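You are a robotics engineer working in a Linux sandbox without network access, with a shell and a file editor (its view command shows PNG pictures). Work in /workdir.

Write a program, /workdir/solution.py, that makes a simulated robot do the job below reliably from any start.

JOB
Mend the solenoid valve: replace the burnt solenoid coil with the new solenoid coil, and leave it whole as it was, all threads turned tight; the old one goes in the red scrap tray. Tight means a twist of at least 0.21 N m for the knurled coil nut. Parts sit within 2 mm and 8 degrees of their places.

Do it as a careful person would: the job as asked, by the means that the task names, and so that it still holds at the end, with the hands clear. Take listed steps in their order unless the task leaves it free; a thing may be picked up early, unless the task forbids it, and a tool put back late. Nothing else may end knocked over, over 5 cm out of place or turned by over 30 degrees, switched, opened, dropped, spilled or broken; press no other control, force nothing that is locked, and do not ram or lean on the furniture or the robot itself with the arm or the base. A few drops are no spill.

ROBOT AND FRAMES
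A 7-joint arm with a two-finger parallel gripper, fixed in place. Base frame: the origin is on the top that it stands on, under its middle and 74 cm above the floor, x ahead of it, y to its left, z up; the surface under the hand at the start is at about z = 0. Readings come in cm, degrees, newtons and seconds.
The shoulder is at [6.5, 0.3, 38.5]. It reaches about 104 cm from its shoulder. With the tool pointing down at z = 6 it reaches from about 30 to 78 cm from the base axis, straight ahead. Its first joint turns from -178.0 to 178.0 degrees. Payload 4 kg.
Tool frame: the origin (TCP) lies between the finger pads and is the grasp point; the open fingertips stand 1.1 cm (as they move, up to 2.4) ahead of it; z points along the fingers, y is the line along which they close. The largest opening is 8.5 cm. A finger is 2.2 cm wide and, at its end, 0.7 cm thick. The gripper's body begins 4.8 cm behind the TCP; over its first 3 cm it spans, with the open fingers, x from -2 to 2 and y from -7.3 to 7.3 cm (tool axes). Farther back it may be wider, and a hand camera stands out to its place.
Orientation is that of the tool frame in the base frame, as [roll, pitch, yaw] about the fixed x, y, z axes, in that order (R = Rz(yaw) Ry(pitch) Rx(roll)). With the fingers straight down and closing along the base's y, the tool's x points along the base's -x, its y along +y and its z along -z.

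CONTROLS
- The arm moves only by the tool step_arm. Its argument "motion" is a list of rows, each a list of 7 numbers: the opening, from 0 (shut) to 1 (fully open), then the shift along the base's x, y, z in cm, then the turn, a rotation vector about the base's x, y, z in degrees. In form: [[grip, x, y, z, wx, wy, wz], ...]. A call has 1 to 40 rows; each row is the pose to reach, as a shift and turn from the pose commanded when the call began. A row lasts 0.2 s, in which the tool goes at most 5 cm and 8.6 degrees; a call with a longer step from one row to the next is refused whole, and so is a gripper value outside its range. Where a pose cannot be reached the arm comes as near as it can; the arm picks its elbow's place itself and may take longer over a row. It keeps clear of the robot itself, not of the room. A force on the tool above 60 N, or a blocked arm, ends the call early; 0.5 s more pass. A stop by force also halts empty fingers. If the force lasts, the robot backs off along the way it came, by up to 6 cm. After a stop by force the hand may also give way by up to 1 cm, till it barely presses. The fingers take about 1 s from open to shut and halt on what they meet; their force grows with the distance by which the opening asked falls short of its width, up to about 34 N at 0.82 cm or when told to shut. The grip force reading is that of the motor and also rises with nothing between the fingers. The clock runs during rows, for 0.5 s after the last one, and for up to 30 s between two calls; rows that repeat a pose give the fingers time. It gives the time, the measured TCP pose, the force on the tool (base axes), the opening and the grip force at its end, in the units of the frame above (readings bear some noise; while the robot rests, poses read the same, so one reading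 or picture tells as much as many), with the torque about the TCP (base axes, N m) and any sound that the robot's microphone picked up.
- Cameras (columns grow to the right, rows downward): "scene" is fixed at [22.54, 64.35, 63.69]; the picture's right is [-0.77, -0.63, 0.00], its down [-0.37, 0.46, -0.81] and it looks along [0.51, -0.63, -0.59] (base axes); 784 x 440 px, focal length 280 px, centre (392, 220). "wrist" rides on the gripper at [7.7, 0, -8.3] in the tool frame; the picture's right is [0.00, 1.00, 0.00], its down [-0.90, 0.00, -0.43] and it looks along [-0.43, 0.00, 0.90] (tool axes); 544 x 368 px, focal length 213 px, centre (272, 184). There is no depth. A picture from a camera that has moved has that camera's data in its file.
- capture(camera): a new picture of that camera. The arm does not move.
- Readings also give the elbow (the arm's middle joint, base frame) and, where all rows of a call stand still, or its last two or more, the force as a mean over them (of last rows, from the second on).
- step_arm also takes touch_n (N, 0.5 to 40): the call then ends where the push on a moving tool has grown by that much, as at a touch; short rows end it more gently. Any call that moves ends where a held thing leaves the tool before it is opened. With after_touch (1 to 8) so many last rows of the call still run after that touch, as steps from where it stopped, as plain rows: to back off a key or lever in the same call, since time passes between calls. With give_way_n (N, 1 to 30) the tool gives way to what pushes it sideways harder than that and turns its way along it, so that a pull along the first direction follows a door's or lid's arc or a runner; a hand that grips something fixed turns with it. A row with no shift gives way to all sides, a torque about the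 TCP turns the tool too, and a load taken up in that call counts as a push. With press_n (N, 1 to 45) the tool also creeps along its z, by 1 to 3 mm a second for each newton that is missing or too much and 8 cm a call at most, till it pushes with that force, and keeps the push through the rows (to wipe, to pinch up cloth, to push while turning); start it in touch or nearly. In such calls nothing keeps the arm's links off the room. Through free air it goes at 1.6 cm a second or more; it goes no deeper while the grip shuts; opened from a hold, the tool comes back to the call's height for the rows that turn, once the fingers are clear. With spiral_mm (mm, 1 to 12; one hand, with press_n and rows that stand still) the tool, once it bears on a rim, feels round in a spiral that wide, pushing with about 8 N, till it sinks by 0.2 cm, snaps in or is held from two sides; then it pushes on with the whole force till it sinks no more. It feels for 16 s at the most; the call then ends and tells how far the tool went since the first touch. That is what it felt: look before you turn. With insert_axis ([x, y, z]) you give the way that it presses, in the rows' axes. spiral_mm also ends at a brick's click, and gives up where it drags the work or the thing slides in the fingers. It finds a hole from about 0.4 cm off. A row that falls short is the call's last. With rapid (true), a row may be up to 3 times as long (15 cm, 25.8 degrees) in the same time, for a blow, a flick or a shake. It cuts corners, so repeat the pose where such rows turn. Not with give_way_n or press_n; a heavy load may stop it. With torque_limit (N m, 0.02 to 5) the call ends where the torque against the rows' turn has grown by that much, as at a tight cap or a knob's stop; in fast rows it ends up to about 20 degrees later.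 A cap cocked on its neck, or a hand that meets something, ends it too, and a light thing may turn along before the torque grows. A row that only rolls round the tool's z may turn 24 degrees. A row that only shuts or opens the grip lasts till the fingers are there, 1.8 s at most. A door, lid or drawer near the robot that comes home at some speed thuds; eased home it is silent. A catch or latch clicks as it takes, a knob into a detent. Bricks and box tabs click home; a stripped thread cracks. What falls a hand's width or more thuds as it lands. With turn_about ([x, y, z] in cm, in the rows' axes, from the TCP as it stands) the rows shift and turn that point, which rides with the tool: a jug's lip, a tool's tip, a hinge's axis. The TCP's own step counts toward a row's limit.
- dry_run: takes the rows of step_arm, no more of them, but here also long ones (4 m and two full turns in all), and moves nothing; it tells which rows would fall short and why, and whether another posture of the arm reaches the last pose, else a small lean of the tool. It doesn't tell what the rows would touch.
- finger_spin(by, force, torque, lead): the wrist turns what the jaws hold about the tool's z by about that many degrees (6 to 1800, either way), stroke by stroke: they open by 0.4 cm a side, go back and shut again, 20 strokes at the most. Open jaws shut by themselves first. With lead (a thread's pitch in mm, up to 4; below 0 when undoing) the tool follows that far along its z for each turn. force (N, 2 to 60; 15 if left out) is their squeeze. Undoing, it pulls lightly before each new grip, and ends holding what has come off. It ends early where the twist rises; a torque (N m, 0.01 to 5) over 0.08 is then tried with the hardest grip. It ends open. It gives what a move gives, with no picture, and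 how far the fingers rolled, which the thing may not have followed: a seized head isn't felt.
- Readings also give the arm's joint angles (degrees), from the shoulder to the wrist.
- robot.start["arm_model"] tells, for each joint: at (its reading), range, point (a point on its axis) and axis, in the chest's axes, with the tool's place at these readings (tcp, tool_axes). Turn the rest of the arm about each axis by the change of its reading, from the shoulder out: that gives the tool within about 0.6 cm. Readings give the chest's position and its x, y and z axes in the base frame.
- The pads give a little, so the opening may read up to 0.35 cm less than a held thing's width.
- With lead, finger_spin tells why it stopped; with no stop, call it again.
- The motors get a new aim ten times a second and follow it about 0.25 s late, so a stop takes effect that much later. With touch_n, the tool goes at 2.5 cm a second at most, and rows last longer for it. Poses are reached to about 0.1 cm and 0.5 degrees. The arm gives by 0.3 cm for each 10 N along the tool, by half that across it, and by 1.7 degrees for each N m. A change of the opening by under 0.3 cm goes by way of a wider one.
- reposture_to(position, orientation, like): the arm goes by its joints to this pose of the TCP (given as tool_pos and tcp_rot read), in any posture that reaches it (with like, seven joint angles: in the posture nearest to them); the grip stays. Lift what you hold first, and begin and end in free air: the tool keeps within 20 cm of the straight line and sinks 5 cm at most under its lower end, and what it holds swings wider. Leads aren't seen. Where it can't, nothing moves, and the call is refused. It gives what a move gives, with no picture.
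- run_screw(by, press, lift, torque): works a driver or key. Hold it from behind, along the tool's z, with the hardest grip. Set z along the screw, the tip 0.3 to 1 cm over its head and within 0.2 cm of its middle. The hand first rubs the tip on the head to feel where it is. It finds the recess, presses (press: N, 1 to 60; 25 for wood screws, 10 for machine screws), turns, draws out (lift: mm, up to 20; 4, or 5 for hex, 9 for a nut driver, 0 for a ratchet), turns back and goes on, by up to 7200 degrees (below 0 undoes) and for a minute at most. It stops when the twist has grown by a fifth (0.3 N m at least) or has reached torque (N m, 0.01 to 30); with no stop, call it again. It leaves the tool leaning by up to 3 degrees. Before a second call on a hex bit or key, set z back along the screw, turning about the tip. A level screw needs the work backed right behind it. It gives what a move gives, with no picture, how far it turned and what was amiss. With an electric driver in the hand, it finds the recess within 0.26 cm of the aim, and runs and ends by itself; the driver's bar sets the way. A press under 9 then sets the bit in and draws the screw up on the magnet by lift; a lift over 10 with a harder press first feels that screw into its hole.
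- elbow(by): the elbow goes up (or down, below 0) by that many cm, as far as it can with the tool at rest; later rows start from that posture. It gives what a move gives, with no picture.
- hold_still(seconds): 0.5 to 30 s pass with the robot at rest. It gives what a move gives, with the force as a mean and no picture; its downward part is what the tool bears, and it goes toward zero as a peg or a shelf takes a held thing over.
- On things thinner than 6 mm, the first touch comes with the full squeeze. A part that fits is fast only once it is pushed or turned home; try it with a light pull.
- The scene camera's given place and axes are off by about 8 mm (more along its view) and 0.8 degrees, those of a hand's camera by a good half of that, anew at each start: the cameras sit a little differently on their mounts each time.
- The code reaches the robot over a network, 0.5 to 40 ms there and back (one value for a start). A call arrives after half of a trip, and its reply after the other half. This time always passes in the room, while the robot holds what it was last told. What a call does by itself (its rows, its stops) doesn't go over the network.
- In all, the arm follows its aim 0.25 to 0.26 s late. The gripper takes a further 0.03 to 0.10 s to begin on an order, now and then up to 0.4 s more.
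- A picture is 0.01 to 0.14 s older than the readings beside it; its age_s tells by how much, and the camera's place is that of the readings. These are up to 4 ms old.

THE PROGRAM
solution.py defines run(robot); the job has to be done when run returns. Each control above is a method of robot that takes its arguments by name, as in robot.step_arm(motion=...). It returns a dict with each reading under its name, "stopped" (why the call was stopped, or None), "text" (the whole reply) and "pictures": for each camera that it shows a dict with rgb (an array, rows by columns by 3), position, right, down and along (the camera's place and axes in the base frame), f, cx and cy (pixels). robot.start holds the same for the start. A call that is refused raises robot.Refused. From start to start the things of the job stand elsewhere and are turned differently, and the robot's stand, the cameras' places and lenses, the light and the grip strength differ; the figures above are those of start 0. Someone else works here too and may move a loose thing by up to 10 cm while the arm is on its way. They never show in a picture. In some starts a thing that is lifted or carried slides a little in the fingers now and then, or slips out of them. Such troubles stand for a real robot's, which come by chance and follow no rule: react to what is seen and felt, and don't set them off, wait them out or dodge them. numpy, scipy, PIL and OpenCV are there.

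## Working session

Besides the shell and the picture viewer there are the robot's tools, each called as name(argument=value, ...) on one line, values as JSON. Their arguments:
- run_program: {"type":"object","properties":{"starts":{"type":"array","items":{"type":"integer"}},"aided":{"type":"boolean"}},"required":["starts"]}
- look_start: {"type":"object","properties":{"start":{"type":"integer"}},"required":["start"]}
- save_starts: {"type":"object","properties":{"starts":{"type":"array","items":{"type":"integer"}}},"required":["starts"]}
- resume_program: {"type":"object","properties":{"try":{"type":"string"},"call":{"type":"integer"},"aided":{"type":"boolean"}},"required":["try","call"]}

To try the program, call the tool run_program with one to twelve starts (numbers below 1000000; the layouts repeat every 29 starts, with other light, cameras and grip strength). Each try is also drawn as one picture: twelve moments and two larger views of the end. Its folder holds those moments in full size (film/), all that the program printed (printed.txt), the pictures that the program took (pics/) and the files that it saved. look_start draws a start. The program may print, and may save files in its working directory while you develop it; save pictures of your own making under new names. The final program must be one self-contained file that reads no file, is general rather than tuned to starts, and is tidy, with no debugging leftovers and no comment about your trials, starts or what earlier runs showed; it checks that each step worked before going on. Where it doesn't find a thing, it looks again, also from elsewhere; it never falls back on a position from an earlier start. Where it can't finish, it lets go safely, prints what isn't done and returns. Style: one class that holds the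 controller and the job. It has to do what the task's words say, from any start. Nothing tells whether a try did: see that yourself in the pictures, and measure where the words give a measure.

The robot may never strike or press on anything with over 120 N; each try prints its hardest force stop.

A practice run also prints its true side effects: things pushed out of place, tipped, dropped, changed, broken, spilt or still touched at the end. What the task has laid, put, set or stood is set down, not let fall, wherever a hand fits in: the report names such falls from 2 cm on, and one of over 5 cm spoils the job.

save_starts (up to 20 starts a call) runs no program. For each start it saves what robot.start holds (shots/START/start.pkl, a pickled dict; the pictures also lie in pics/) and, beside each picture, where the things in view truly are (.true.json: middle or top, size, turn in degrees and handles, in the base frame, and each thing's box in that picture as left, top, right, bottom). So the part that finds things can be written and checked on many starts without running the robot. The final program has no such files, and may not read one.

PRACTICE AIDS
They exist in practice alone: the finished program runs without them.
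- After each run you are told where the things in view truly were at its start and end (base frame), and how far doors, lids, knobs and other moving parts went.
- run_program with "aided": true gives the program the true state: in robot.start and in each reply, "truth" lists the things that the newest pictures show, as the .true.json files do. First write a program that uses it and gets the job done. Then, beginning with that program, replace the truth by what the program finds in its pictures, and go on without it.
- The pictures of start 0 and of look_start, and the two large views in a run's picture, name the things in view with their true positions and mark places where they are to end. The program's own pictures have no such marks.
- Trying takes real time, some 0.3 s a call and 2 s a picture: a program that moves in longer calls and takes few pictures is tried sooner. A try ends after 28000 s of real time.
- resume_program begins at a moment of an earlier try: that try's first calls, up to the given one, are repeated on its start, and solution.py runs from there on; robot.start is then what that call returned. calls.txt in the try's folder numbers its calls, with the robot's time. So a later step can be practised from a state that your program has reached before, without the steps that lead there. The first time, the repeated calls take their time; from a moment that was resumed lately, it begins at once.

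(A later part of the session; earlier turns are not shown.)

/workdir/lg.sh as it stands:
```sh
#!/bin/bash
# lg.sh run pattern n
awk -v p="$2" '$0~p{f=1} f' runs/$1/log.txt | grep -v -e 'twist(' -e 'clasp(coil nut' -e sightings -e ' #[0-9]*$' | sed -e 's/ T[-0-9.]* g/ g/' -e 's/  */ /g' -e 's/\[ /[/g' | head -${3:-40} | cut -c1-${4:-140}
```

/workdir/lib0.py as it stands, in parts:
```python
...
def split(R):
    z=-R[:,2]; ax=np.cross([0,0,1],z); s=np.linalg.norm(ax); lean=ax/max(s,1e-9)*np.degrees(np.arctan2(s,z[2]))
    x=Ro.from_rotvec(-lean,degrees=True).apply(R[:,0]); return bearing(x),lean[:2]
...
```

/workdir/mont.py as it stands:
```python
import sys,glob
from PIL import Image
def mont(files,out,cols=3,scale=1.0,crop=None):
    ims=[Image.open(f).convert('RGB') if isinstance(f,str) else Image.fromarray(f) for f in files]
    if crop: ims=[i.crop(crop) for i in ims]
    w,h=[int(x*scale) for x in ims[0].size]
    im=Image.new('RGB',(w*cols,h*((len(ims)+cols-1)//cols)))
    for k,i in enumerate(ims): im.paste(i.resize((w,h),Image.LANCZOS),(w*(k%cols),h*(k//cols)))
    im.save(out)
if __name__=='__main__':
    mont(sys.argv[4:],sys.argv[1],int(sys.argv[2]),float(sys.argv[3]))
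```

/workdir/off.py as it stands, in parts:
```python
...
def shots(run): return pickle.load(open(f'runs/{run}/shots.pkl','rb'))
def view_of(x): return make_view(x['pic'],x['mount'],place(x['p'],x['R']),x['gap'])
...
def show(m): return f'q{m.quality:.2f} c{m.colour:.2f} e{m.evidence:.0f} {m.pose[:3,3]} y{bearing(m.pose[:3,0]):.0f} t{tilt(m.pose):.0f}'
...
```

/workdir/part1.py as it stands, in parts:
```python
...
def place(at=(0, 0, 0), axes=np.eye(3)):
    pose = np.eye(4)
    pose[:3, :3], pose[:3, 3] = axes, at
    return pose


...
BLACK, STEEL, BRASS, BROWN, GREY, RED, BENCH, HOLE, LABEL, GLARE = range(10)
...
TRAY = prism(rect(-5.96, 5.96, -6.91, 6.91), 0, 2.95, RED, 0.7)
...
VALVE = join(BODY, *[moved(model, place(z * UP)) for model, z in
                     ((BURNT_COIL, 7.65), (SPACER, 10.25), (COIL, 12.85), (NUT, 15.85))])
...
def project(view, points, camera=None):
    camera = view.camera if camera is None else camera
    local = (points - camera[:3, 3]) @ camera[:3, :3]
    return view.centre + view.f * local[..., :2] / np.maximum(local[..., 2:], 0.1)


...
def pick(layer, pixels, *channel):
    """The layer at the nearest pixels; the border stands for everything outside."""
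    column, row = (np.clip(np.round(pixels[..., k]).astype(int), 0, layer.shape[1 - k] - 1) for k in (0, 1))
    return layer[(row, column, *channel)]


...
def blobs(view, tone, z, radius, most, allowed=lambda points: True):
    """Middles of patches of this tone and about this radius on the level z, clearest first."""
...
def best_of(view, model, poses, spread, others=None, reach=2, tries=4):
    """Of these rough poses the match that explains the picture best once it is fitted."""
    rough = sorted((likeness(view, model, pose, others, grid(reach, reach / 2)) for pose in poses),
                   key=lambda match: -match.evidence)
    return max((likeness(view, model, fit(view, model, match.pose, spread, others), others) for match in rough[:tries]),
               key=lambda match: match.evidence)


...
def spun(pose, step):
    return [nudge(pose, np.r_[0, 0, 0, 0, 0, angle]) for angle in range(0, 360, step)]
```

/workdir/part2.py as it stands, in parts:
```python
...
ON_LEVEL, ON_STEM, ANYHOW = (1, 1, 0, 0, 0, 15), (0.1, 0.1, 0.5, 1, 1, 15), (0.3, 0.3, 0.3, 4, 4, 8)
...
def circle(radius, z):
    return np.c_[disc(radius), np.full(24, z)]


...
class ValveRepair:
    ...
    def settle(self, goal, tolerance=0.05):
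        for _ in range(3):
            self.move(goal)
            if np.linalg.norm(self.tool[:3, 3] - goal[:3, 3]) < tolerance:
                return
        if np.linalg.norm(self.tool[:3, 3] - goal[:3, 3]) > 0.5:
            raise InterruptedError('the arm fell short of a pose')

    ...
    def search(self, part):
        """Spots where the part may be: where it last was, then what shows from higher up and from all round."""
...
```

run_program(starts=[32,33,35,36,37,40,42,43,44,52,54,55], aided=true)

```text
start 32: the program ran to its end; ended at 678 s after 342 calls; force stops 0; side effects: none; picture: runs/024_start32/film.png
truly, at the start (base frame, cm): solenoid coil middle [33.5, 37.8, 2.2], turned 99.0 degrees; coil spacer middle [19.0, 53.0, 10.3], turned 90.0 degrees; solenoid coil middle [19.5, 53.0, 12.8], turned 90.0 degrees; knurled coil nut middle [19.0, 53.0, 15.8], turned 90.0 degrees; burnt solenoid coil middle [19.5, 53.0, 7.7], turned 90.0 degrees; red scrap tray top [16.0, 80.0, 0.4], turned 90.0 degrees; leaflet middle [-1.9, 48.0, 13.3], turned 85.0 degrees
truly, at the end (base frame, cm): solenoid coil middle [19.5, 53.0, 7.7], turned 91.0 degrees; solenoid coil middle [19.4, 53.0, 12.8], turned 88.0 degrees; knurled coil nut middle [19.0, 53.0, 15.8], turned 178.0 degrees; burnt solenoid coil middle [16.1, 79.7, 2.6], turned 169.0 degrees; red scrap tray top [16.0, 80.0, 0.4], turned 90.0 degrees; leaflet middle [-1.9, 48.0, 13.3], turned 85.0 degrees; scrap tray middle [16.0, 80.0, 1.5], turned 90.0 degrees
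real 753 troubles []

start 33: the program ran to its end; ended at 853 s after 432 calls; force stops 0; side effects: none; picture: runs/024_start33/film.png
truly, at the start (base frame, cm): solenoid coil middle [43.3, -1.5, 2.2], turned 29.0 degrees; coil spacer middle [52.3, -15.6, 10.3], turned -45.0 degrees; solenoid coil middle [52.0, -15.9, 12.8], turned -45.0 degrees; knurled coil nut middle [52.3, -15.6, 15.8], turned -45.0 degrees; burnt solenoid coil middle [52.0, -15.9, 7.7], turned -45.0 degrees; red scrap tray top [73.5, -32.5, 0.4], turned -45.0 degrees
truly, at the end (base frame, cm): solenoid coil middle [52.0, -15.9, 7.7], turned -45.0 degrees; coil spacer middle [52.4, -15.6, 10.2], turned -51.0 degrees; solenoid coil middle [52.0, -15.9, 12.8], turned -45.0 degrees; knurled coil nut middle [52.3, -15.6, 15.8], turned -107.0 degrees; burnt solenoid coil middle [73.8, -32.6, 2.6], turned 66.0 degrees; red scrap tray top [73.5, -32.5, 0.4], turned -45.0 degrees; leaflet middle [69.4, 5.1, 13.3], turned -50.0 degrees; scrap tray middle [73.5, -32.5, 1.5], turned -45.0 degrees
real 907 troubles ["the coil nut slipped out of the fingers') ", "the coil nut slipped out of the fingers') ", "the coil nut slipped out of the fingers') "]

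start 35: the program ran to its end; ended at 604 s after 306 calls; force stops 0; side effects: none; picture: runs/024_start35/film.png
truly, at the start (base frame, cm): solenoid coil middle [42.3, -2.6, 2.2], turned -14.0 degrees; coil spacer middle [52.3, -15.6, 10.3], turned -45.0 degrees; solenoid coil middle [52.0, -15.9, 12.8], turned -45.0 degrees; knurled coil nut middle [52.3, -15.6, 15.8], turned -45.0 degrees; burnt solenoid coil middle [52.0, -15.9, 7.7], turned -45.0 degrees; red scrap tray top [73.5, -32.5, 0.4], turned -45.0 degrees; leaflet middle [62.0, 4.9, 13.3], turned -56.0 degrees
truly, at the end (base frame, cm): solenoid coil middle [52.0, -15.8, 7.7], turned -44.0 degrees; coil spacer middle [52.3, -15.6, 10.2], turned -45.0 degrees; solenoid coil middle [52.0, -15.9, 12.8], turned -45.0 degrees; knurled coil nut middle [52.3, -15.6, 15.8], turned 34.0 degrees; burnt solenoid coil middle [73.8, -32.2, 2.6], turned 66.0 degrees; red scrap tray top [73.5, -32.5, 0.4], turned -45.0 degrees; leaflet middle [62.0, 4.9, 13.3], turned -56.0 degrees; scrap tray middle [73.5, -32.5, 1.5], turned -45.0 degrees
real 659 troubles []

start 36: the program ran to its end; ended at 653 s after 353 calls; force stops 0; side effects: none; picture: runs/024_start36/film.png
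truly, at the start (base frame, cm): solenoid coil middle [37.9, 30.0, 2.2], turned 99.0 degrees; coil spacer middle [34.0, 48.0, 10.3], turned 90.0 degrees; solenoid coil middle [34.5, 48.0, 12.8], turned 90.0 degrees; knurled coil nut middle [34.0, 48.0, 15.8], turned 90.0 degrees; burnt solenoid coil middle [34.5, 48.0, 7.7], turned 90.0 degrees; red scrap tray top [31.0, 75.0, 0.4], turned 90.0 degrees; leaflet middle [12.7, 49.0, 13.3], turned 93.0 degrees
truly, at the end (base frame, cm): solenoid coil middle [34.4, 48.0, 7.7], turned 92.0 degrees; solenoid coil middle [34.5, 48.0, 12.8], turned 90.0 degrees; knurled coil nut middle [34.0, 48.0, 15.8], turned 165.0 degrees; burnt solenoid coil middle [31.1, 74.8, 2.6], turned 156.0 degrees; red scrap tray top [31.0, 75.0, 0.4], turned 90.0 degrees; leaflet middle [12.7, 49.0, 13.3], turned 93.0 degrees; scrap tray middle [31.0, 75.0, 1.5], turned 90.0 degrees
real 719 troubles ["the new coil is no longer where it was') "]

start 37: the program ran to its end; ended at 595 s after 314 calls; force stops 0; side effects: none; picture: runs/024_start37/film.png
truly, at the start (base frame, cm): solenoid coil middle [27.8, 41.9, 2.2], turned 100.0 degrees; coil spacer middle [19.0, 53.0, 10.3], turned 90.0 degrees; solenoid coil middle [19.5, 53.0, 12.8], turned 90.0 degrees; knurled coil nut middle [19.0, 53.0, 15.8], turned 90.0 degrees; burnt solenoid coil middle [19.5, 53.0, 7.7], turned 90.0 degrees; red scrap tray top [16.0, 80.0, 0.4], turned 90.0 degrees; leaflet middle [-15.7, 45.5, 13.3], turned 79.0 degrees
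truly, at the end (base frame, cm): solenoid coil middle [19.5, 53.0, 7.7], turned 90.0 degrees; solenoid coil middle [19.5, 53.0, 12.8], turned 90.0 degrees; knurled coil nut middle [19.0, 53.0, 15.8], turned -179.0 degrees; burnt solenoid coil middle [16.1, 80.1, 2.6], turned 168.0 degrees; red scrap tray top [16.0, 80.0, 0.4], turned 90.0 degrees; scrap tray middle [16.0, 80.0, 1.5], turned 90.0 degrees; leaflet middle [-15.7, 45.5, 13.3], turned 79.0 degrees
real 699 troubles []

start 40: the program ran to its end; ended at 556 s after 324 calls; force stops 0; side effects: none; picture: runs/024_start40/film.png
truly, at the start (base frame, cm): solenoid coil middle [44.4, 23.7, 2.2], turned 145.0 degrees; coil spacer middle [36.8, 31.1, 10.3], turned 45.0 degrees; solenoid coil middle [37.1, 30.8, 12.8], turned 45.0 degrees; knurled coil nut middle [36.8, 31.1, 15.8], turned 45.0 degrees; burnt solenoid coil middle [37.1, 30.8, 7.7], turned 45.0 degrees; red scrap tray top [53.7, 52.3, 0.4], turned 45.0 degrees; leaflet middle [10.4, 54.0, 13.3], turned 47.0 degrees
truly, at the end (base frame, cm): solenoid coil middle [37.1, 30.8, 7.7], turned 45.0 degrees; coil spacer middle [36.7, 31.1, 10.3], turned 22.0 degrees; solenoid coil middle [37.1, 30.8, 12.9], turned 45.0 degrees; burnt solenoid coil middle [54.2, 52.6, 2.6], turned 134.0 degrees; red scrap tray top [53.7, 52.3, 0.4], turned 45.0 degrees
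Stopped: the coil nut is not to be found. Not done: screw the nut tight; check the tray; check the valve.
real 592 troubles ["the coil nut slipped out of the fingers') ", "the spacer slipped out of the fingers') ", "the coil nut slipped out of the fingers') ", "coil nut is not to be found') "]

start 42: the program ran to its end; ended at 742 s after 383 calls; force stops 0; side effects: none; picture: runs/024_start42/film.png
truly, at the start (base frame, cm): solenoid coil middle [28.6, 41.2, 2.2], turned 108.0 degrees; coil spacer middle [29.0, 53.0, 10.3], turned 90.0 degrees; solenoid coil middle [29.5, 53.0, 12.8], turned 90.0 degrees; knurled coil nut middle [29.0, 53.0, 15.8], turned 90.0 degrees; burnt solenoid coil middle [29.5, 53.0, 7.7], turned 90.0 degrees; red scrap tray top [26.0, 80.0, 0.4], turned 90.0 degrees; leaflet middle [2.9, 48.7, 13.3], turned 78.0 degrees
truly, at the end (base frame, cm): solenoid coil middle [29.4, 53.0, 7.7], turned 91.0 degrees; solenoid coil middle [29.5, 53.0, 12.8], turned 90.0 degrees; knurled coil nut middle [29.0, 53.0, 15.8], turned -19.0 degrees; burnt solenoid coil middle [25.9, 79.8, 2.6], turned 162.0 degrees; red scrap tray top [26.0, 80.0, 0.4], turned 90.0 degrees; leaflet middle [2.9, 48.7, 13.3], turned 78.0 degrees; scrap tray middle [26.0, 80.0, 1.5], turned 90.0 degrees
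real 821 troubles ["the new coil slipped out of the fingers') ", "the coil nut slipped out of the fingers') "]

start 43: the program ran to its end; ended at 649 s after 338 calls; force stops 0; side effects: none; picture: runs/024_start43/film.png
truly, at the start (base frame, cm): solenoid coil middle [34.7, 40.4, 2.2], turned -69.0 degrees; coil spacer middle [19.0, 53.0, 10.3], turned 90.0 degrees; solenoid coil middle [19.5, 53.0, 12.8], turned 90.0 degrees; knurled coil nut middle [19.0, 53.0, 15.8], turned 90.0 degrees; burnt solenoid coil middle [19.5, 53.0, 7.7], turned 90.0 degrees; red scrap tray top [16.0, 80.0, 0.4], turned 90.0 degrees; leaflet middle [-8.7, 45.7, 13.3], turned 84.0 degrees
truly, at the end (base frame, cm): solenoid coil middle [19.5, 53.0, 7.7], turned 90.0 degrees; solenoid coil middle [19.4, 53.0, 12.8], turned 90.0 degrees; knurled coil nut middle [19.0, 53.0, 15.8], turned -151.0 degrees; burnt solenoid coil middle [15.9, 79.9, 2.6], turned 168.0 degrees; red scrap tray top [16.0, 80.0, 0.4], turned 90.0 degrees; leaflet middle [-8.7, 45.7, 13.3], turned 84.0 degrees; scrap tray middle [16.0, 80.0, 1.5], turned 90.0 degrees
real 721 troubles ["the coil nut slipped out of the fingers') ", "the sound coil slipped out of the fingers'", "the sound coil slipped out of the fingers'"]

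start 44: the program ran to its end; ended at 733 s after 385 calls; force stops 0; side effects: none; picture: runs/024_start44/film.png
truly, at the start (base frame, cm): solenoid coil middle [36.8, 34.9, 2.2], turned 21.0 degrees; solenoid coil middle [29.5, 53.0, 12.8], turned 90.0 degrees; knurled coil nut middle [29.0, 53.0, 15.8], turned 90.0 degrees; burnt solenoid coil middle [29.5, 53.0, 7.7], turned 90.0 degrees
truly, at the end (base frame, cm): solenoid coil middle [29.4, 53.0, 7.7], turned 90.0 degrees; solenoid coil middle [29.5, 53.0, 12.8], turned 90.0 degrees; knurled coil nut middle [29.0, 53.0, 15.8], turned 172.0 degrees; burnt solenoid coil middle [26.0, 80.3, 2.6], turned 163.0 degrees; red scrap tray top [26.0, 80.0, 0.4], turned 90.0 degrees; leaflet middle [3.6, 52.1, 13.3], turned 103.0 degrees; scrap tray middle [26.0, 80.0, 1.5], turned 90.0 degrees
real 832 troubles ["the new coil slipped out of the fingers') "]

start 52: the program ran to its end; ended at 476 s after 259 calls; force stops 0; side effects: none; picture: runs/024_start52/film.png
truly, at the start (base frame, cm): solenoid coil middle [43.1, 48.0, 2.2], turned 171.0 degrees; solenoid coil middle [29.5, 53.0, 12.8], turned 90.0 degrees; knurled coil nut middle [29.0, 53.0, 15.8], turned 90.0 degrees; burnt solenoid coil middle [29.5, 53.0, 7.7], turned 90.0 degrees
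truly, at the end (base frame, cm): solenoid coil middle [43.1, 48.0, 2.2], turned 171.0 degrees; coil spacer middle [45.1, 37.0, 0.5], turned 90.0 degrees; solenoid coil middle [33.6, 37.0, 2.2], turned 90.0 degrees; knurled coil nut middle [23.4, 41.6, 1.5], turned -125.0 degrees; burnt solenoid coil middle [39.4, 28.1, 2.2], turned 92.0 degrees; red scrap tray top [26.0, 80.0, 0.4], turned 90.0 degrees; leaflet middle [3.2, 46.8, 13.3], turned 97.0 degrees
Stopped: the scrap tray is not to be found. Not done: scrap the burnt coil; fit the new coil; fit the spacer; fit the sound coil; screw the nut tight; check the tray; check the valve.
real 527 troubles ["the coil nut slipped out of the fingers') ", "scrap tray is not to be found') "]

start 54: the program ran to its end; ended at 72 s after 29 calls; force stops 0; side effects: none; picture: runs/024_start54/film.png
truly, at the start (base frame, cm): solenoid coil middle [39.5, 29.5, 2.2], turned -79.0 degrees; coil spacer middle [34.0, 48.0, 10.3], turned 90.0 degrees; solenoid coil middle [34.5, 48.0, 12.8], turned 90.0 degrees; knurled coil nut middle [34.0, 48.0, 15.8], turned 90.0 degrees; burnt solenoid coil middle [34.5, 48.0, 7.7], turned 90.0 degrees; red scrap tray top [31.0, 75.0, 0.4], turned 90.0 degrees; leaflet middle [9.2, 58.6, 13.3], turned 78.0 degrees
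truly, at the end (base frame, cm): solenoid coil middle [39.5, 29.5, 2.2], turned -79.0 degrees
Stopped: the valve is not to be seen. Not done: find the valve; find the tray; find the new coil; take off the nut; take off the sound coil; take off the spacer; scrap the burnt coil; fit the new coil; fit the spacer; fit the sound coil; screw the nut tight; check the tray; check the valve.
real 106 troubles ["valve is not to be seen') "]

start 55: the program ran to its end; ended at 674 s after 350 calls; force stops 0; side effects: none; picture: runs/024_start55/film.png
truly, at the start (base frame, cm): solenoid coil middle [58.9, -11.2, 2.2], turned -89.0 degrees; coil spacer middle [53.0, 1.0, 10.3], turned 0.0 degrees; solenoid coil middle [53.0, 0.5, 12.8], turned 0.0 degrees; knurled coil nut middle [53.0, 1.0, 15.8], turned 0.0 degrees; burnt solenoid coil middle [53.0, 0.5, 7.7], turned 0.0 degrees; red scrap tray top [80.0, 4.0, 0.4], turned 0.0 degrees; leaflet middle [40.2, 21.9, 13.3], turned 9.0 degrees
truly, at the end (base frame, cm): solenoid coil middle [53.0, 0.5, 7.7], turned 2.0 degrees; coil spacer middle [52.9, 1.0, 10.2], turned 12.0 degrees; solenoid coil middle [53.0, 0.5, 12.8], turned -1.0 degrees; knurled coil nut middle [53.0, 1.0, 15.8], turned -137.0 degrees; burnt solenoid coil middle [80.0, 4.0, 2.6], turned 93.0 degrees; red scrap tray top [80.0, 4.0, 0.4], turned 0.0 degrees; leaflet middle [40.2, 21.9, 13.3], turned 9.0 degrees; scrap tray middle [80.0, 4.0, 1.5], turned 0.0 degrees
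real 770 troubles ["the coil nut slipped out of the fingers') ", "the spacer slipped out of the fingers') ", "the spacer slipped out of the fingers') "]
```

```bash
cd /workdir && cat slides.py | head -30; for s in 33 40 42 43 44 52 55; do echo "== $s"; grep -E 'clasp\(|gauge\(|move\(\) -> !!| find\(' runs/024_start$s/log.txt | sed -e 's/  */ /g' -e 's/\[ /[/g' -e "s/InterruptedError('the //" -e "s/ out of the fingers')//" -e 's/ F\[.*//' | awk '/!!/{print prev; print; n=1; next} n&&/find/{print; n=0} {prev=$0}' | cut -c1-120; done
```

```text
import re,sys,glob,numpy as np
for d in sorted(glob.glob(f'runs/{sys.argv[1]}_start*')):
    prev=None; out=[]
    for l in open(d+'/printed.txt'):
        m=re.match(r'\s+hand (\w+) (.*?) \[(.*?)\] yaw (\S+) tilt (\S+) gap (\S+).* t ([\d.]+)',l)
        if not m: continue
        cur=(m[2],np.array(m[3].split(),float),float(m[4]),float(m[5]))
        if prev and m[1] not in('grip','off') and prev[0]==cur[0] and (np.abs(cur[1]-prev[1]).max()>0.19 or abs(cur[2]-prev[2])>2 or (abs(cur[3]-prev[3])>2 and 'burnt' not in m[2])):
            out.append(f'{m[1]} {m[2][:9]} d={np.round(cur[1]-prev[1],2)} yaw{cur[2]-prev[2]:.0f} tilt{cur[3]:.0f} t{m[7]}')
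        prev=cur
    print(d[5:],' | '.join(out))
== 33
 173.3 clasp(coil nut) -> [52.3 -15.57 18.43]y-126t180
 180.4 move() -> !!coil nut slipped [52.29 -15.47 20.6 ]y94t180
 185.3 find(coil nut) -> [52.31 -15.52 16.69]y-132t0
 559.1 clasp(coil nut) -> [51.72 -34.74 2.67]y11t165
 560.7 move() -> !!coil nut slipped [51.69 -34.85 6.95]y11t165
 567.6 find(coil nut) -> [53.36 -33.76 0.85]y0t180
== 40
 479.3 clasp(coil nut) -> [27.4 42.24 2.7 ]y-177t150
 480.8 move() -> !!coil nut slipped [27.26 42.32 6.96]y-177t150
 479.3 clasp(coil nut) -> [27.4 42.24 2.7 ]y-177t150
 487.4 find(coil nut) -> !!RuntimeError('the coil nut is not to be found') [28.37 42.37 5.77]y2t90
== 42
 309.9 gauge() -> True [28.28 41.02 7.33]y17t0 grip [0.06 0. 2.86]y-1t179 gap 4.22
 309.9 move() -> !!new coil slipped [28.21 41.08 21.54]y17t180
 316.6 find(new coil) -> [27.32 40. 2.14]y16t0
 451.2 gauge() -> True [42.03 52.09 5.84]y-10t0 grip [-0.02 -0.01 1.89]y10t180 gap 2.91
 451.2 move() -> !!coil nut slipped [42.18 52.06 20.78]y-0t180
 458.3 find(coil nut) -> [39.2 56.47 0.85]y0t180
== 43
 193.9 clasp(sound coil) -> [19.02 53.01 14.47]y1t180
 195.4 move() -> !!sound coil slipped [19.02 53.05 21.13]y1t180
 201.9 find(sound coil) -> [19.02 52.97 12.85]y-178t0
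 406.4 gauge() -> True [42.22 52.05 7.13]y173t1 grip [-0.02 -0.01 1.72]y1t179 gap 4.17
 406.4 move() -> !!sound coil slipped [42.13 51.96 20.97]y174t180
 413.5 find(sound coil) -> [42.49 51.9 2.14]y167t0
== 44
 413.7 clasp(new coil) -> [36.6 35.38 5.1 ]y-69t180
 415.2 move() -> !!new coil slipped [36.65 35.35 10.09]y-69t180
 420.9 find(new coil) -> [36.66 35.39 2.14]y-69t0
== 52
 401.7 gauge() -> True [28.91 52.93 19.43]y0t0 grip [-0.07 -0.01 3.77]y-0t179 gap 4.19
 401.7 find(scrap tray) -> !!RuntimeError('the scrap tray is not to be found') [25.93 79.79 0. ]y0t0
== 55
 183.3 gauge() -> True [53.14 1.04 18.73]y130t1 grip [-0.06 0.08 1.96]y-19t179 gap 2.92
 191.8 move() -> !!coil nut slipped [48.16 -14.08 5.38]y-90t180
 199.0 find(coil nut) -> [47.9 -13.54 0.85]y0t0
 353.6 clasp(spacer) -> [42.29 -19.95 2.5 ]y-91t180
 355.1 move() -> !!spacer slipped [42.25 -20.03 7.57]y-91t180
 361.5 find(spacer) -> [42.27 -20. 0.46]y-1t0
 378.4 clasp(spacer) -> [42.29 -19.99 2.47]y-90t180
 379.9 move() -> !!spacer slipped [42.16 -20.01 7.38]y-90t180
 386.8 find(spacer) -> [42.31 -20.15 0.46]y2t0
```

```bash
cd /workdir && cut -c1-130 runs/024_start54/log.txt | head -30; ./lg.sh 024_start52 'scrap' 30 130 | grep -v 'move()'| head -16
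```

```text
   0.0 find_valve() -> !!RuntimeError('the valve is not to be seen') 
   0.0  overlook(74.68) ->  [14.8  54.03 41.96]y75t180 F[-0.3, -0.4, -0.1] T0.0 g8.49 0.1 q[90, 34, 19, 58, -11, 90, 1]
   6.9  #0
   6.9  valve_in(view) -> q0.84/c0.79@[33.79 47.81 -0.  ]y1t0 
  12.3  #1
  12.3  valve_in(view) ->  
  12.3  overlook(34.68) ->  [46.06 31.8  41.96]y35t180 F[0.6, 0.4, -0.2] T0.0 g8.49 0.1 q[42, 28, 8, 67, -4, 85, -1]
  18.9  #2
  18.9  valve_in(view) -> q0.76/c0.70@[33.39 47.6  -0.  ]y1t0 
  24.2  #3
  24.2  valve_in(view) ->  
  24.2  overlook(-5.32) ->  [55.73 -5.29 41.98]y-5t180 F[0.4, -0.2, -0.1] T-0.04 g8.49 0.0 q[-1, 26, 8, 70, -4, 84, 4]
  32.2  #4
  32.2  valve_in(view) ->  
  32.2  overlook(114.68) ->  [-23.22  50.86  41.89]y114t180 F[0.7, -0.3, -1.0] T0.02 g8.49 0.1 q[103, 48, -51, 44, 36, 100, -22]
  40.6  #5
  40.6  valve_in(view) ->  
  40.6  overlook(150.00) ->  [-48.49  27.97  42.02]y150t180 F[0.3, -0.1, 0.7] T-0.02 g8.49 0.0 q[148, 47, -18, 34, 13, 100, -8]
  48.2  #6
  48.2  valve_in(view) ->  
  48.2  overlook(150.00) ->  [-48.48  27.98  42.01]y150t180 F[0.5, 0.0, 0.1] T0.02 g8.49 0.0 q[148, 47, -18, 34, 13, 100, -8]
  53.5  #7
  53.5  valve_in(view) ->  
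  53.5  overlook(-45.32) ->  [ 39.51 -39.76  42.03]y-45t180 F[0.4, 0.4, 0.4] T0.04 g8.49 0.0 q[144, -32, -149, 63, -16, 89, 19]
  66.8  #8
  66.8  valve_in(view) ->  
  66.8 recover() ->  
 32.1 find(scrap tray) -> [25.85 79.98 -0. ]y-178t0
 32.1 look_at([28.98 52.94 -0. ],36,None) -> view [23.56 52.91 35.95]y-0t180 F[-0.2, -0.6, 0.2] g8.53 0.0 q[77, 36, 11, 64, -6, 80
 34.2 close_look(scrap tray,[25.96 79.75 0. ]) -> q0.62/c0.51@[25.92 79.86 -0. ]y-180t0 
 34.2 look_at([25.96 79.75 0. ],22) -> view [20.22 65.46 22.07]y60t180 F[0.2, -0.8, -0.2] g8.53 0.0 q[78, 59, 1, 43, -1, 77, -17]
 38.7 look_at([42.98 52.94 -0. ],34,0) -> view [37.58 53. 33.92]y0t180 F[-0.8, -0.6, 0.8] g8.53 0.0 q[63, 46, 11, 49, -8, 85, -55]
 43.5 look_at([35.98 65.07 -0. ],34,60) -> view [33.22 60.29 33.99]y60t165 F[-0.1, 0.2, 0.0] g8.53 0.1 q[66, 41, -2, 61, 3, 64, -8
 46.6 look_at([21.98 65.07 -0. ],34,120) -> view [24.76 60.43 33.91]y120t180 F[-0.2, -0.2, -0.3] g8.53 0.1 q[68, 50, -15, 43, 11, 
 49.8 look_at([14.98 52.94 -0. ],34,180) -> view [20.5 52.85 34.06]y-180t180 F[0.3, 0.0, 0.2] g8.53 0.0 q[60, 38, -28, 68, 18, 78,
 52.5 look_at([21.98 40.82 -0. ],34,240) -> view [26.74 43.56 33.92]y-150t180 F[-0.1, 0.0, -0.4] g8.53 0.1 q[41, 32, -38, 83, 20, 
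 54.4 look_at([35.98 40.82 -0. ],34,300) -> view [33.21 45.64 33.98]y-60t180 F[0.5, -0.8, 0.8] g8.53 0.0 q[74, 34, 27, 74, -15, 75
 62.4 look_at([60.98 52.94 -0. ],34,0) -> view [56.25 50.14 34.14]y30t165 F[-0.7, 0.2, 0.0] g8.53 0.0 q[50, 49, 8, 44, -2, 73, -16
 66.3 look_at([44.98 80.66 -0. ],34,60) -> view [37.26 67.26 33.96]y60t150 F[0.5, -0.1, -0.4] g8.53 0.1 q[67, 42, 2, 64, 2, 44, -7
 68.8 look_at([12.98 80.66 -0. ],34,120) -> view [15.79 75.75 33.93]y120t150 F[0.4, 0.8, 0.1] g8.53 0.0 q[66, 55, -25, 43, 0, 62, 
 72.3 look_at([-3.02 52.94 -0. ],34,180) -> view [2.55 53.08 34.12]y180t180 F[-0.6, 0.0, -0.2] g8.53 0.0 q[78, 36, -29, 72, 18, 76
 75.8 look_at([12.98 25.23 -0. ],34,240) -> view [17.67 27.85 34.02]y-150t180 F[0.8, -0.2, -0.6] g8.53 0.0 q[28, 7, -43, 114, 5, 6
 78.6 look_at([44.98 25.23 -0. ],34,300) -> view [42.24 30.04 33.94]y-60t180 F[0.0, 0.2, 0.8] g8.53 0.1 q[47, 25, 11, 87, -5, 68, 
```

```bash
cd /workdir && cat > t16.py <<'E'
import re,glob,sys,collections,numpy as np
D=collections.defaultdict(list); N=collections.Counter(); SL=collections.defaultdict(list)
for f in sorted(glob.glob('runs/02[04]_start*/log.txt')):
    name=None; first=None
    for l in open(f):
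        m=re.search(r' take\(([a-z ]+)\)',l)
        if m: name=m.group(1); N[name]+=1
        m=re.search(r'gauge\(\) -> True .*grip \[([^\]]*)\]y\S+t(\d+)',l)
        if m and int(m.group(2))>165: D[name].append(float(m.group(1).split()[2]))
        m=re.search(r"move\(\) -> !!.*the (.*) slipped",l)
        if m: SL[m.group(1)].append(f[14:-8])
for k,v in D.items():
    v=np.array(v); d=v-np.median(v); print(k,N[k],'median',np.median(v),'slides',np.sort(d[np.abs(d)>0.2]).round(2),'slips',SL[k])
E
python3 t16.py; cat > t10.py <<'E'
from off import *
ims=[]
for run,n in (('024_start54',1),('024_start52',None),('024_start52',-14),('024_start40',-16)):
    S=shots(run)
    if n is None: n=8
    x=S[n]; ims.append(x['pic']['rgb']); print(run,n%len(S),x['t'],[(t['name'],t['centre'],t.get('tilt')) for t in x['truth'] if 'nut' in t['name']])
mont(ims,'v/a.png',2)
E
python3 t10.py
```

```text
None 0 median 1.85 slides [] slips []
sound coil 47 median 1.66 slides [] slips ['22', '43', '43']
spacer 48 median 1.91 slides [] slips ['15', '55', '55']
burnt coil 22 median 3.71 slides [0.29] slips []
new coil 29 median 2.97 slides [0.58 0.62 0.64 0.65 0.69 0.73] slips ['16', '42', '44']
coil nut 42 median 1.88 slides [0.31] slips ['22', '5', '33', '33', '40', '42', '55']
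024_start54 1 12.3 [('knurled coil nut', [34.0, 48.0, 15.8], 0)]
024_start52 8 38.7 [('knurled coil nut', [29.0, 53.0, 15.8], 0)]
024_start52 55 415.0 [('knurled coil nut', [23.4, 41.6, 1.5], 90)]
024_start40 49 474.0 [('knurled coil nut', [28.5, 42.3, 1.5], 90)]
```

View /workdir/v/a.png

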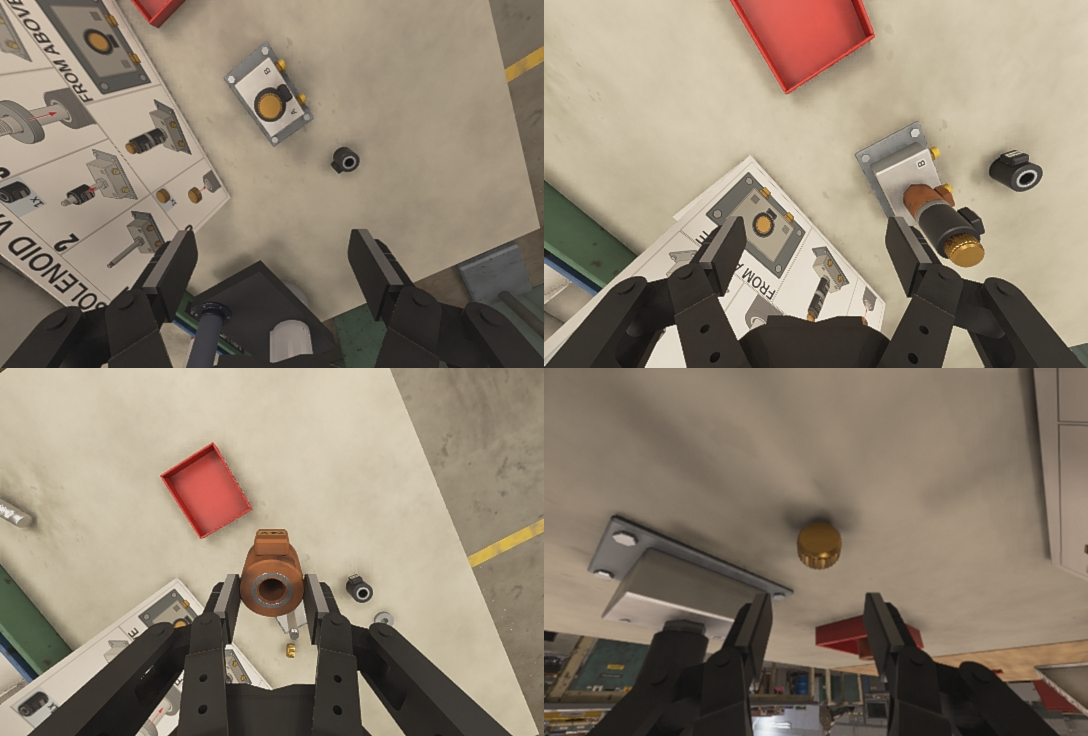

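```bash
cd /workdir && cat > t10.py <<'E'
from off import *
def shade_at(v,x,P):
    im=v.image; r,g,b=np.moveaxis(np.log(im+8),2,0); sh=np.dstack([g,r-g,g-b])
    rough=cv2.blur(np.abs(cv2.Laplacian(cv2.GaussianBlur(g,(0,0),1.5),-1)),(9,9)); plain=(v.free>0)&(im[...,1]>70)
    ref=np.median(sh[plain&(rough<=np.median(rough[plain]))],axis=0)
    px=project(v,P); return ref,np.median(pick(sh,px).reshape(-1,3),0)-ref,np.median(pick(im,px).reshape(-1,3),0)
S=shots('024_start54')
for n in (0,1,3):
    v=view_of(S[n]); P=np.array([34,48,16.7])+circle(0.6,0); print(shade_at(v,S[n],P), blobs(v,BRASS,16.35,1.5,8))
    print(show(best_of(v,VALVE,spun(place([34,48,0]),15),ON_LEVEL,reach=4)))
S=shots('024_start52')
for n in (7,8,55):
    v=view_of(S[n]); P=np.array([26,80,0.4])+circle(3,0); print(shade_at(v,S[n],P), show(best_of(v,TRAY,spun(place([26,80,0]),15),ON_LEVEL,reach=4)))
E
OMP_NUM_THREADS=1 python3 t10.py; ./lg.sh 024_start40 'screw_on' 40 130 | grep -v -e 'move() -> False' -e look_at | head -22
```

```text
(array([5.  , 0.08, 0.15], dtype=float32), array([-0.1,  0.2,  0.5], dtype=float32), array([170.88, 125.82,  62.25], dtype=float32)) [[33.7  47.99 16.35]
 [14.95 60.74 16.35]
 [ 2.58 72.74 16.35]
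 [55.08 40.87 16.35]
 [ 9.33 70.87 16.35]
 [11.95 67.12 16.35]
 [ 5.2  61.49 16.35]
 [ 0.7  63.74 16.35]]
q0.84 c0.79 e650 [33.79 47.81 -0.  ] y1 t0
(array([5.06, 0.09, 0.15], dtype=float32), array([-0.22,  0.21,  0.49], dtype=float32), array([161.74, 118.49,  58.97], dtype=float32)) [[ 2.25 62.03 16.35]
 [33.75 50.41 16.35]
 [17.62 68.78 16.35]
 [10.5  66.16 16.35]
 [60.   34.66 16.35]
 [18.   50.41 16.35]
 [22.5  56.78 16.35]
 [ 9.38 60.16 16.35]]
q0.92 c0.75 e657 [33.62 47.67 -0.  ] y1 t0
(array([5.03, 0.09, 0.15], dtype=float32), array([-0.26,  0.21,  0.49], dtype=float32), array([150.03, 109.45,  53.81], dtype=float32)) [[ 2.05 61.91 16.35]
 [33.55 50.28 16.35]
 [18.17 43.91 16.35]
 [10.67 66.41 16.35]
 [ 9.55 59.28 16.35]
 [59.42 34.53 16.35]
 [17.8  50.28 16.35]
 [14.8  51.41 16.35]]
q0.96 c0.78 e602 [33.63 47.69 -0.  ] y1 t0
(array([5.41, 0.05, 0.13], dtype=float32), array([-0.49,  0.55, -0.02], dtype=float32), array([238.5 , 128.05, 114.12], dtype=float32)) q1.16 c0.89 e581 [25.99 79.82  0.  ] y-180 t0
(array([5.32, 0.05, 0.13], dtype=float32), array([-0.69,  0.75, -0.01], dtype=float32), array([219.41,  94.19,  82.03], dtype=float32)) q0.62 c0.51 e337 [25.92 79.86 -0.  ] y-180 t0
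(array([5.32, 0.05, 0.13], dtype=float32), array([-0.68,  0.71, -0.01], dtype=float32), array([212.85,  95.55,  84.11], dtype=float32)) q1.03 c0.94 e638 [26.02 79.77  0.  ] y-180 t0
 448.7 screw_on() -> !!InterruptedError('the coil nut slipped out of the fingers') 
 448.7 fetch(coil nut) -> !!InterruptedError('the coil nut slipped out of the fingers') 
 448.7 find(coil nut) -> [28.63 42.36 1.5 ]y3t90
 448.7 close_look(coil nut,[28.65 42.37 1.5 ]) -> q0.78/c0.89@[28.63 42.36 1.5 ]y3t90 
 451.1 right_way_round(coil nut,[28.63 42.36 1.5 ]y3t90) -> [28.63 42.36 1.5 ]y3t90 
 464.5 take(coil nut) -> !!InterruptedError('the coil nut slipped out of the fingers') [28.37 42.37 5.77]y2t90
 464.5 choose() -> [27.58 42.3 2.69]y-177t150 
 480.8 move() -> !!InterruptedError('the coil nut slipped out of the fingers') [27.26 42.32 6.96]y-177t150 F[-0.6, 0.0, -0.8] g0.0
 484.5 recover() -> 
 487.4 screw_on() -> !!RuntimeError('the coil nut is not to be found') 
 487.4 fetch(coil nut) -> !!RuntimeError('the coil nut is not to be found') 
 487.4 find(coil nut) -> !!RuntimeError('the coil nut is not to be found') [28.37 42.37 5.77]y2t90
 521.7 close_look(coil nut,[20.01 72.15 1.5 ]) -> view 
 540.7 close_look(coil nut,[36.18 34.53 5.82]) -> view 
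```

```bash
cd /workdir && cat > t10.py <<'E'
from off import *
S=shots('024_start54'); v=view_of(S[1]); c=project(v,np.array([33.6,47.7,16.5])).astype(int); print(c)
a=v.image[c[1]-45:c[1]+45,c[0]-45:c[0]+45].astype(np.uint8); b=((v.tones[c[1]-45:c[1]+45,c[0]-45:c[0]+45,BRASS]+1)*127).astype(np.uint8)
print(project(v,np.array([33.75,50.41,16.35])))
ims=[cv2.resize(a,(360,360)),cv2.resize(np.dstack([b]*3),(360,360),interpolation=0)]
S=shots('024_start40')
for n,x in enumerate(S):
    if x['t']>478: print(n,x['t'],x['p'],[(t['centre'],t.get('tilt')) for t in x['truth'] if 'nut' in t['name']])
ims.append(S[50]['pic']['rgb'])
mont(ims,'v/a.png',3)
E
OMP_NUM_THREADS=1 python3 t10.py; grep -n -A3 -B3 '^ *4[78][0-9]\.' runs/024_start40/calls.txt | head -5; tail -5 runs/024_start40/calls.txt | cut -c1-200
```

```text
[269 106]
[256.9   85.47]
50 492.4 [33.91 42.67 35.9 ] [([2.7, 10.4, 1.5], 90)]
51 499.2 [36.82 42.37 34.15] [([2.7, 10.4, 1.5], 90)]
52 501.9 [32.83 49.74 33.66] [([2.7, 10.4, 1.5], 90)]
53 505.7 [23.97 49.89 34.11] [([2.7, 10.4, 1.5], 90)]
54 508.4 [19.92 42.26 33.94] [([2.7, 10.4, 1.5], 90)]
55 510.3 [26.09 33.29 33.98] [([2.7, 10.4, 1.5], 90)]
56 518.2 [32.56 34.68 34.09] [([2.7, 10.4, 1.5], 90)]
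57 521.7 [55.69 39.47 33.95] [([2.7, 10.4, 1.5], 90)]
58 526.5 [15.41 69.45 33.12] [([2.7, 10.4, 1.5], 90)]
59 530.1 [41.81 65.51 34.42] [([2.7, 10.4, 1.5], 90)]
60 534.5 [15.05 65.31 33.99] [([2.7, 10.4, 1.5], 90)]
61 537.8 [ 2.21 42.45 33.92] [([2.7, 10.4, 1.5], 90)]
62 540.7 [17.31 17.11 34.15] [([2.7, 10.4, 1.5], 90)]
63 544.9 [41.96 34.56 22.13] [([2.7, 10.4, 1.5], 90)]
64 553.8 [41.82 19.44 33.88] [([2.7, 10.4, 1.5], 90)]
320 546.6 s step_arm
321 553.8 s step_arm
322 553.8 s capture
323 554.8 s step_arm
324 555.9 s step_arm
```

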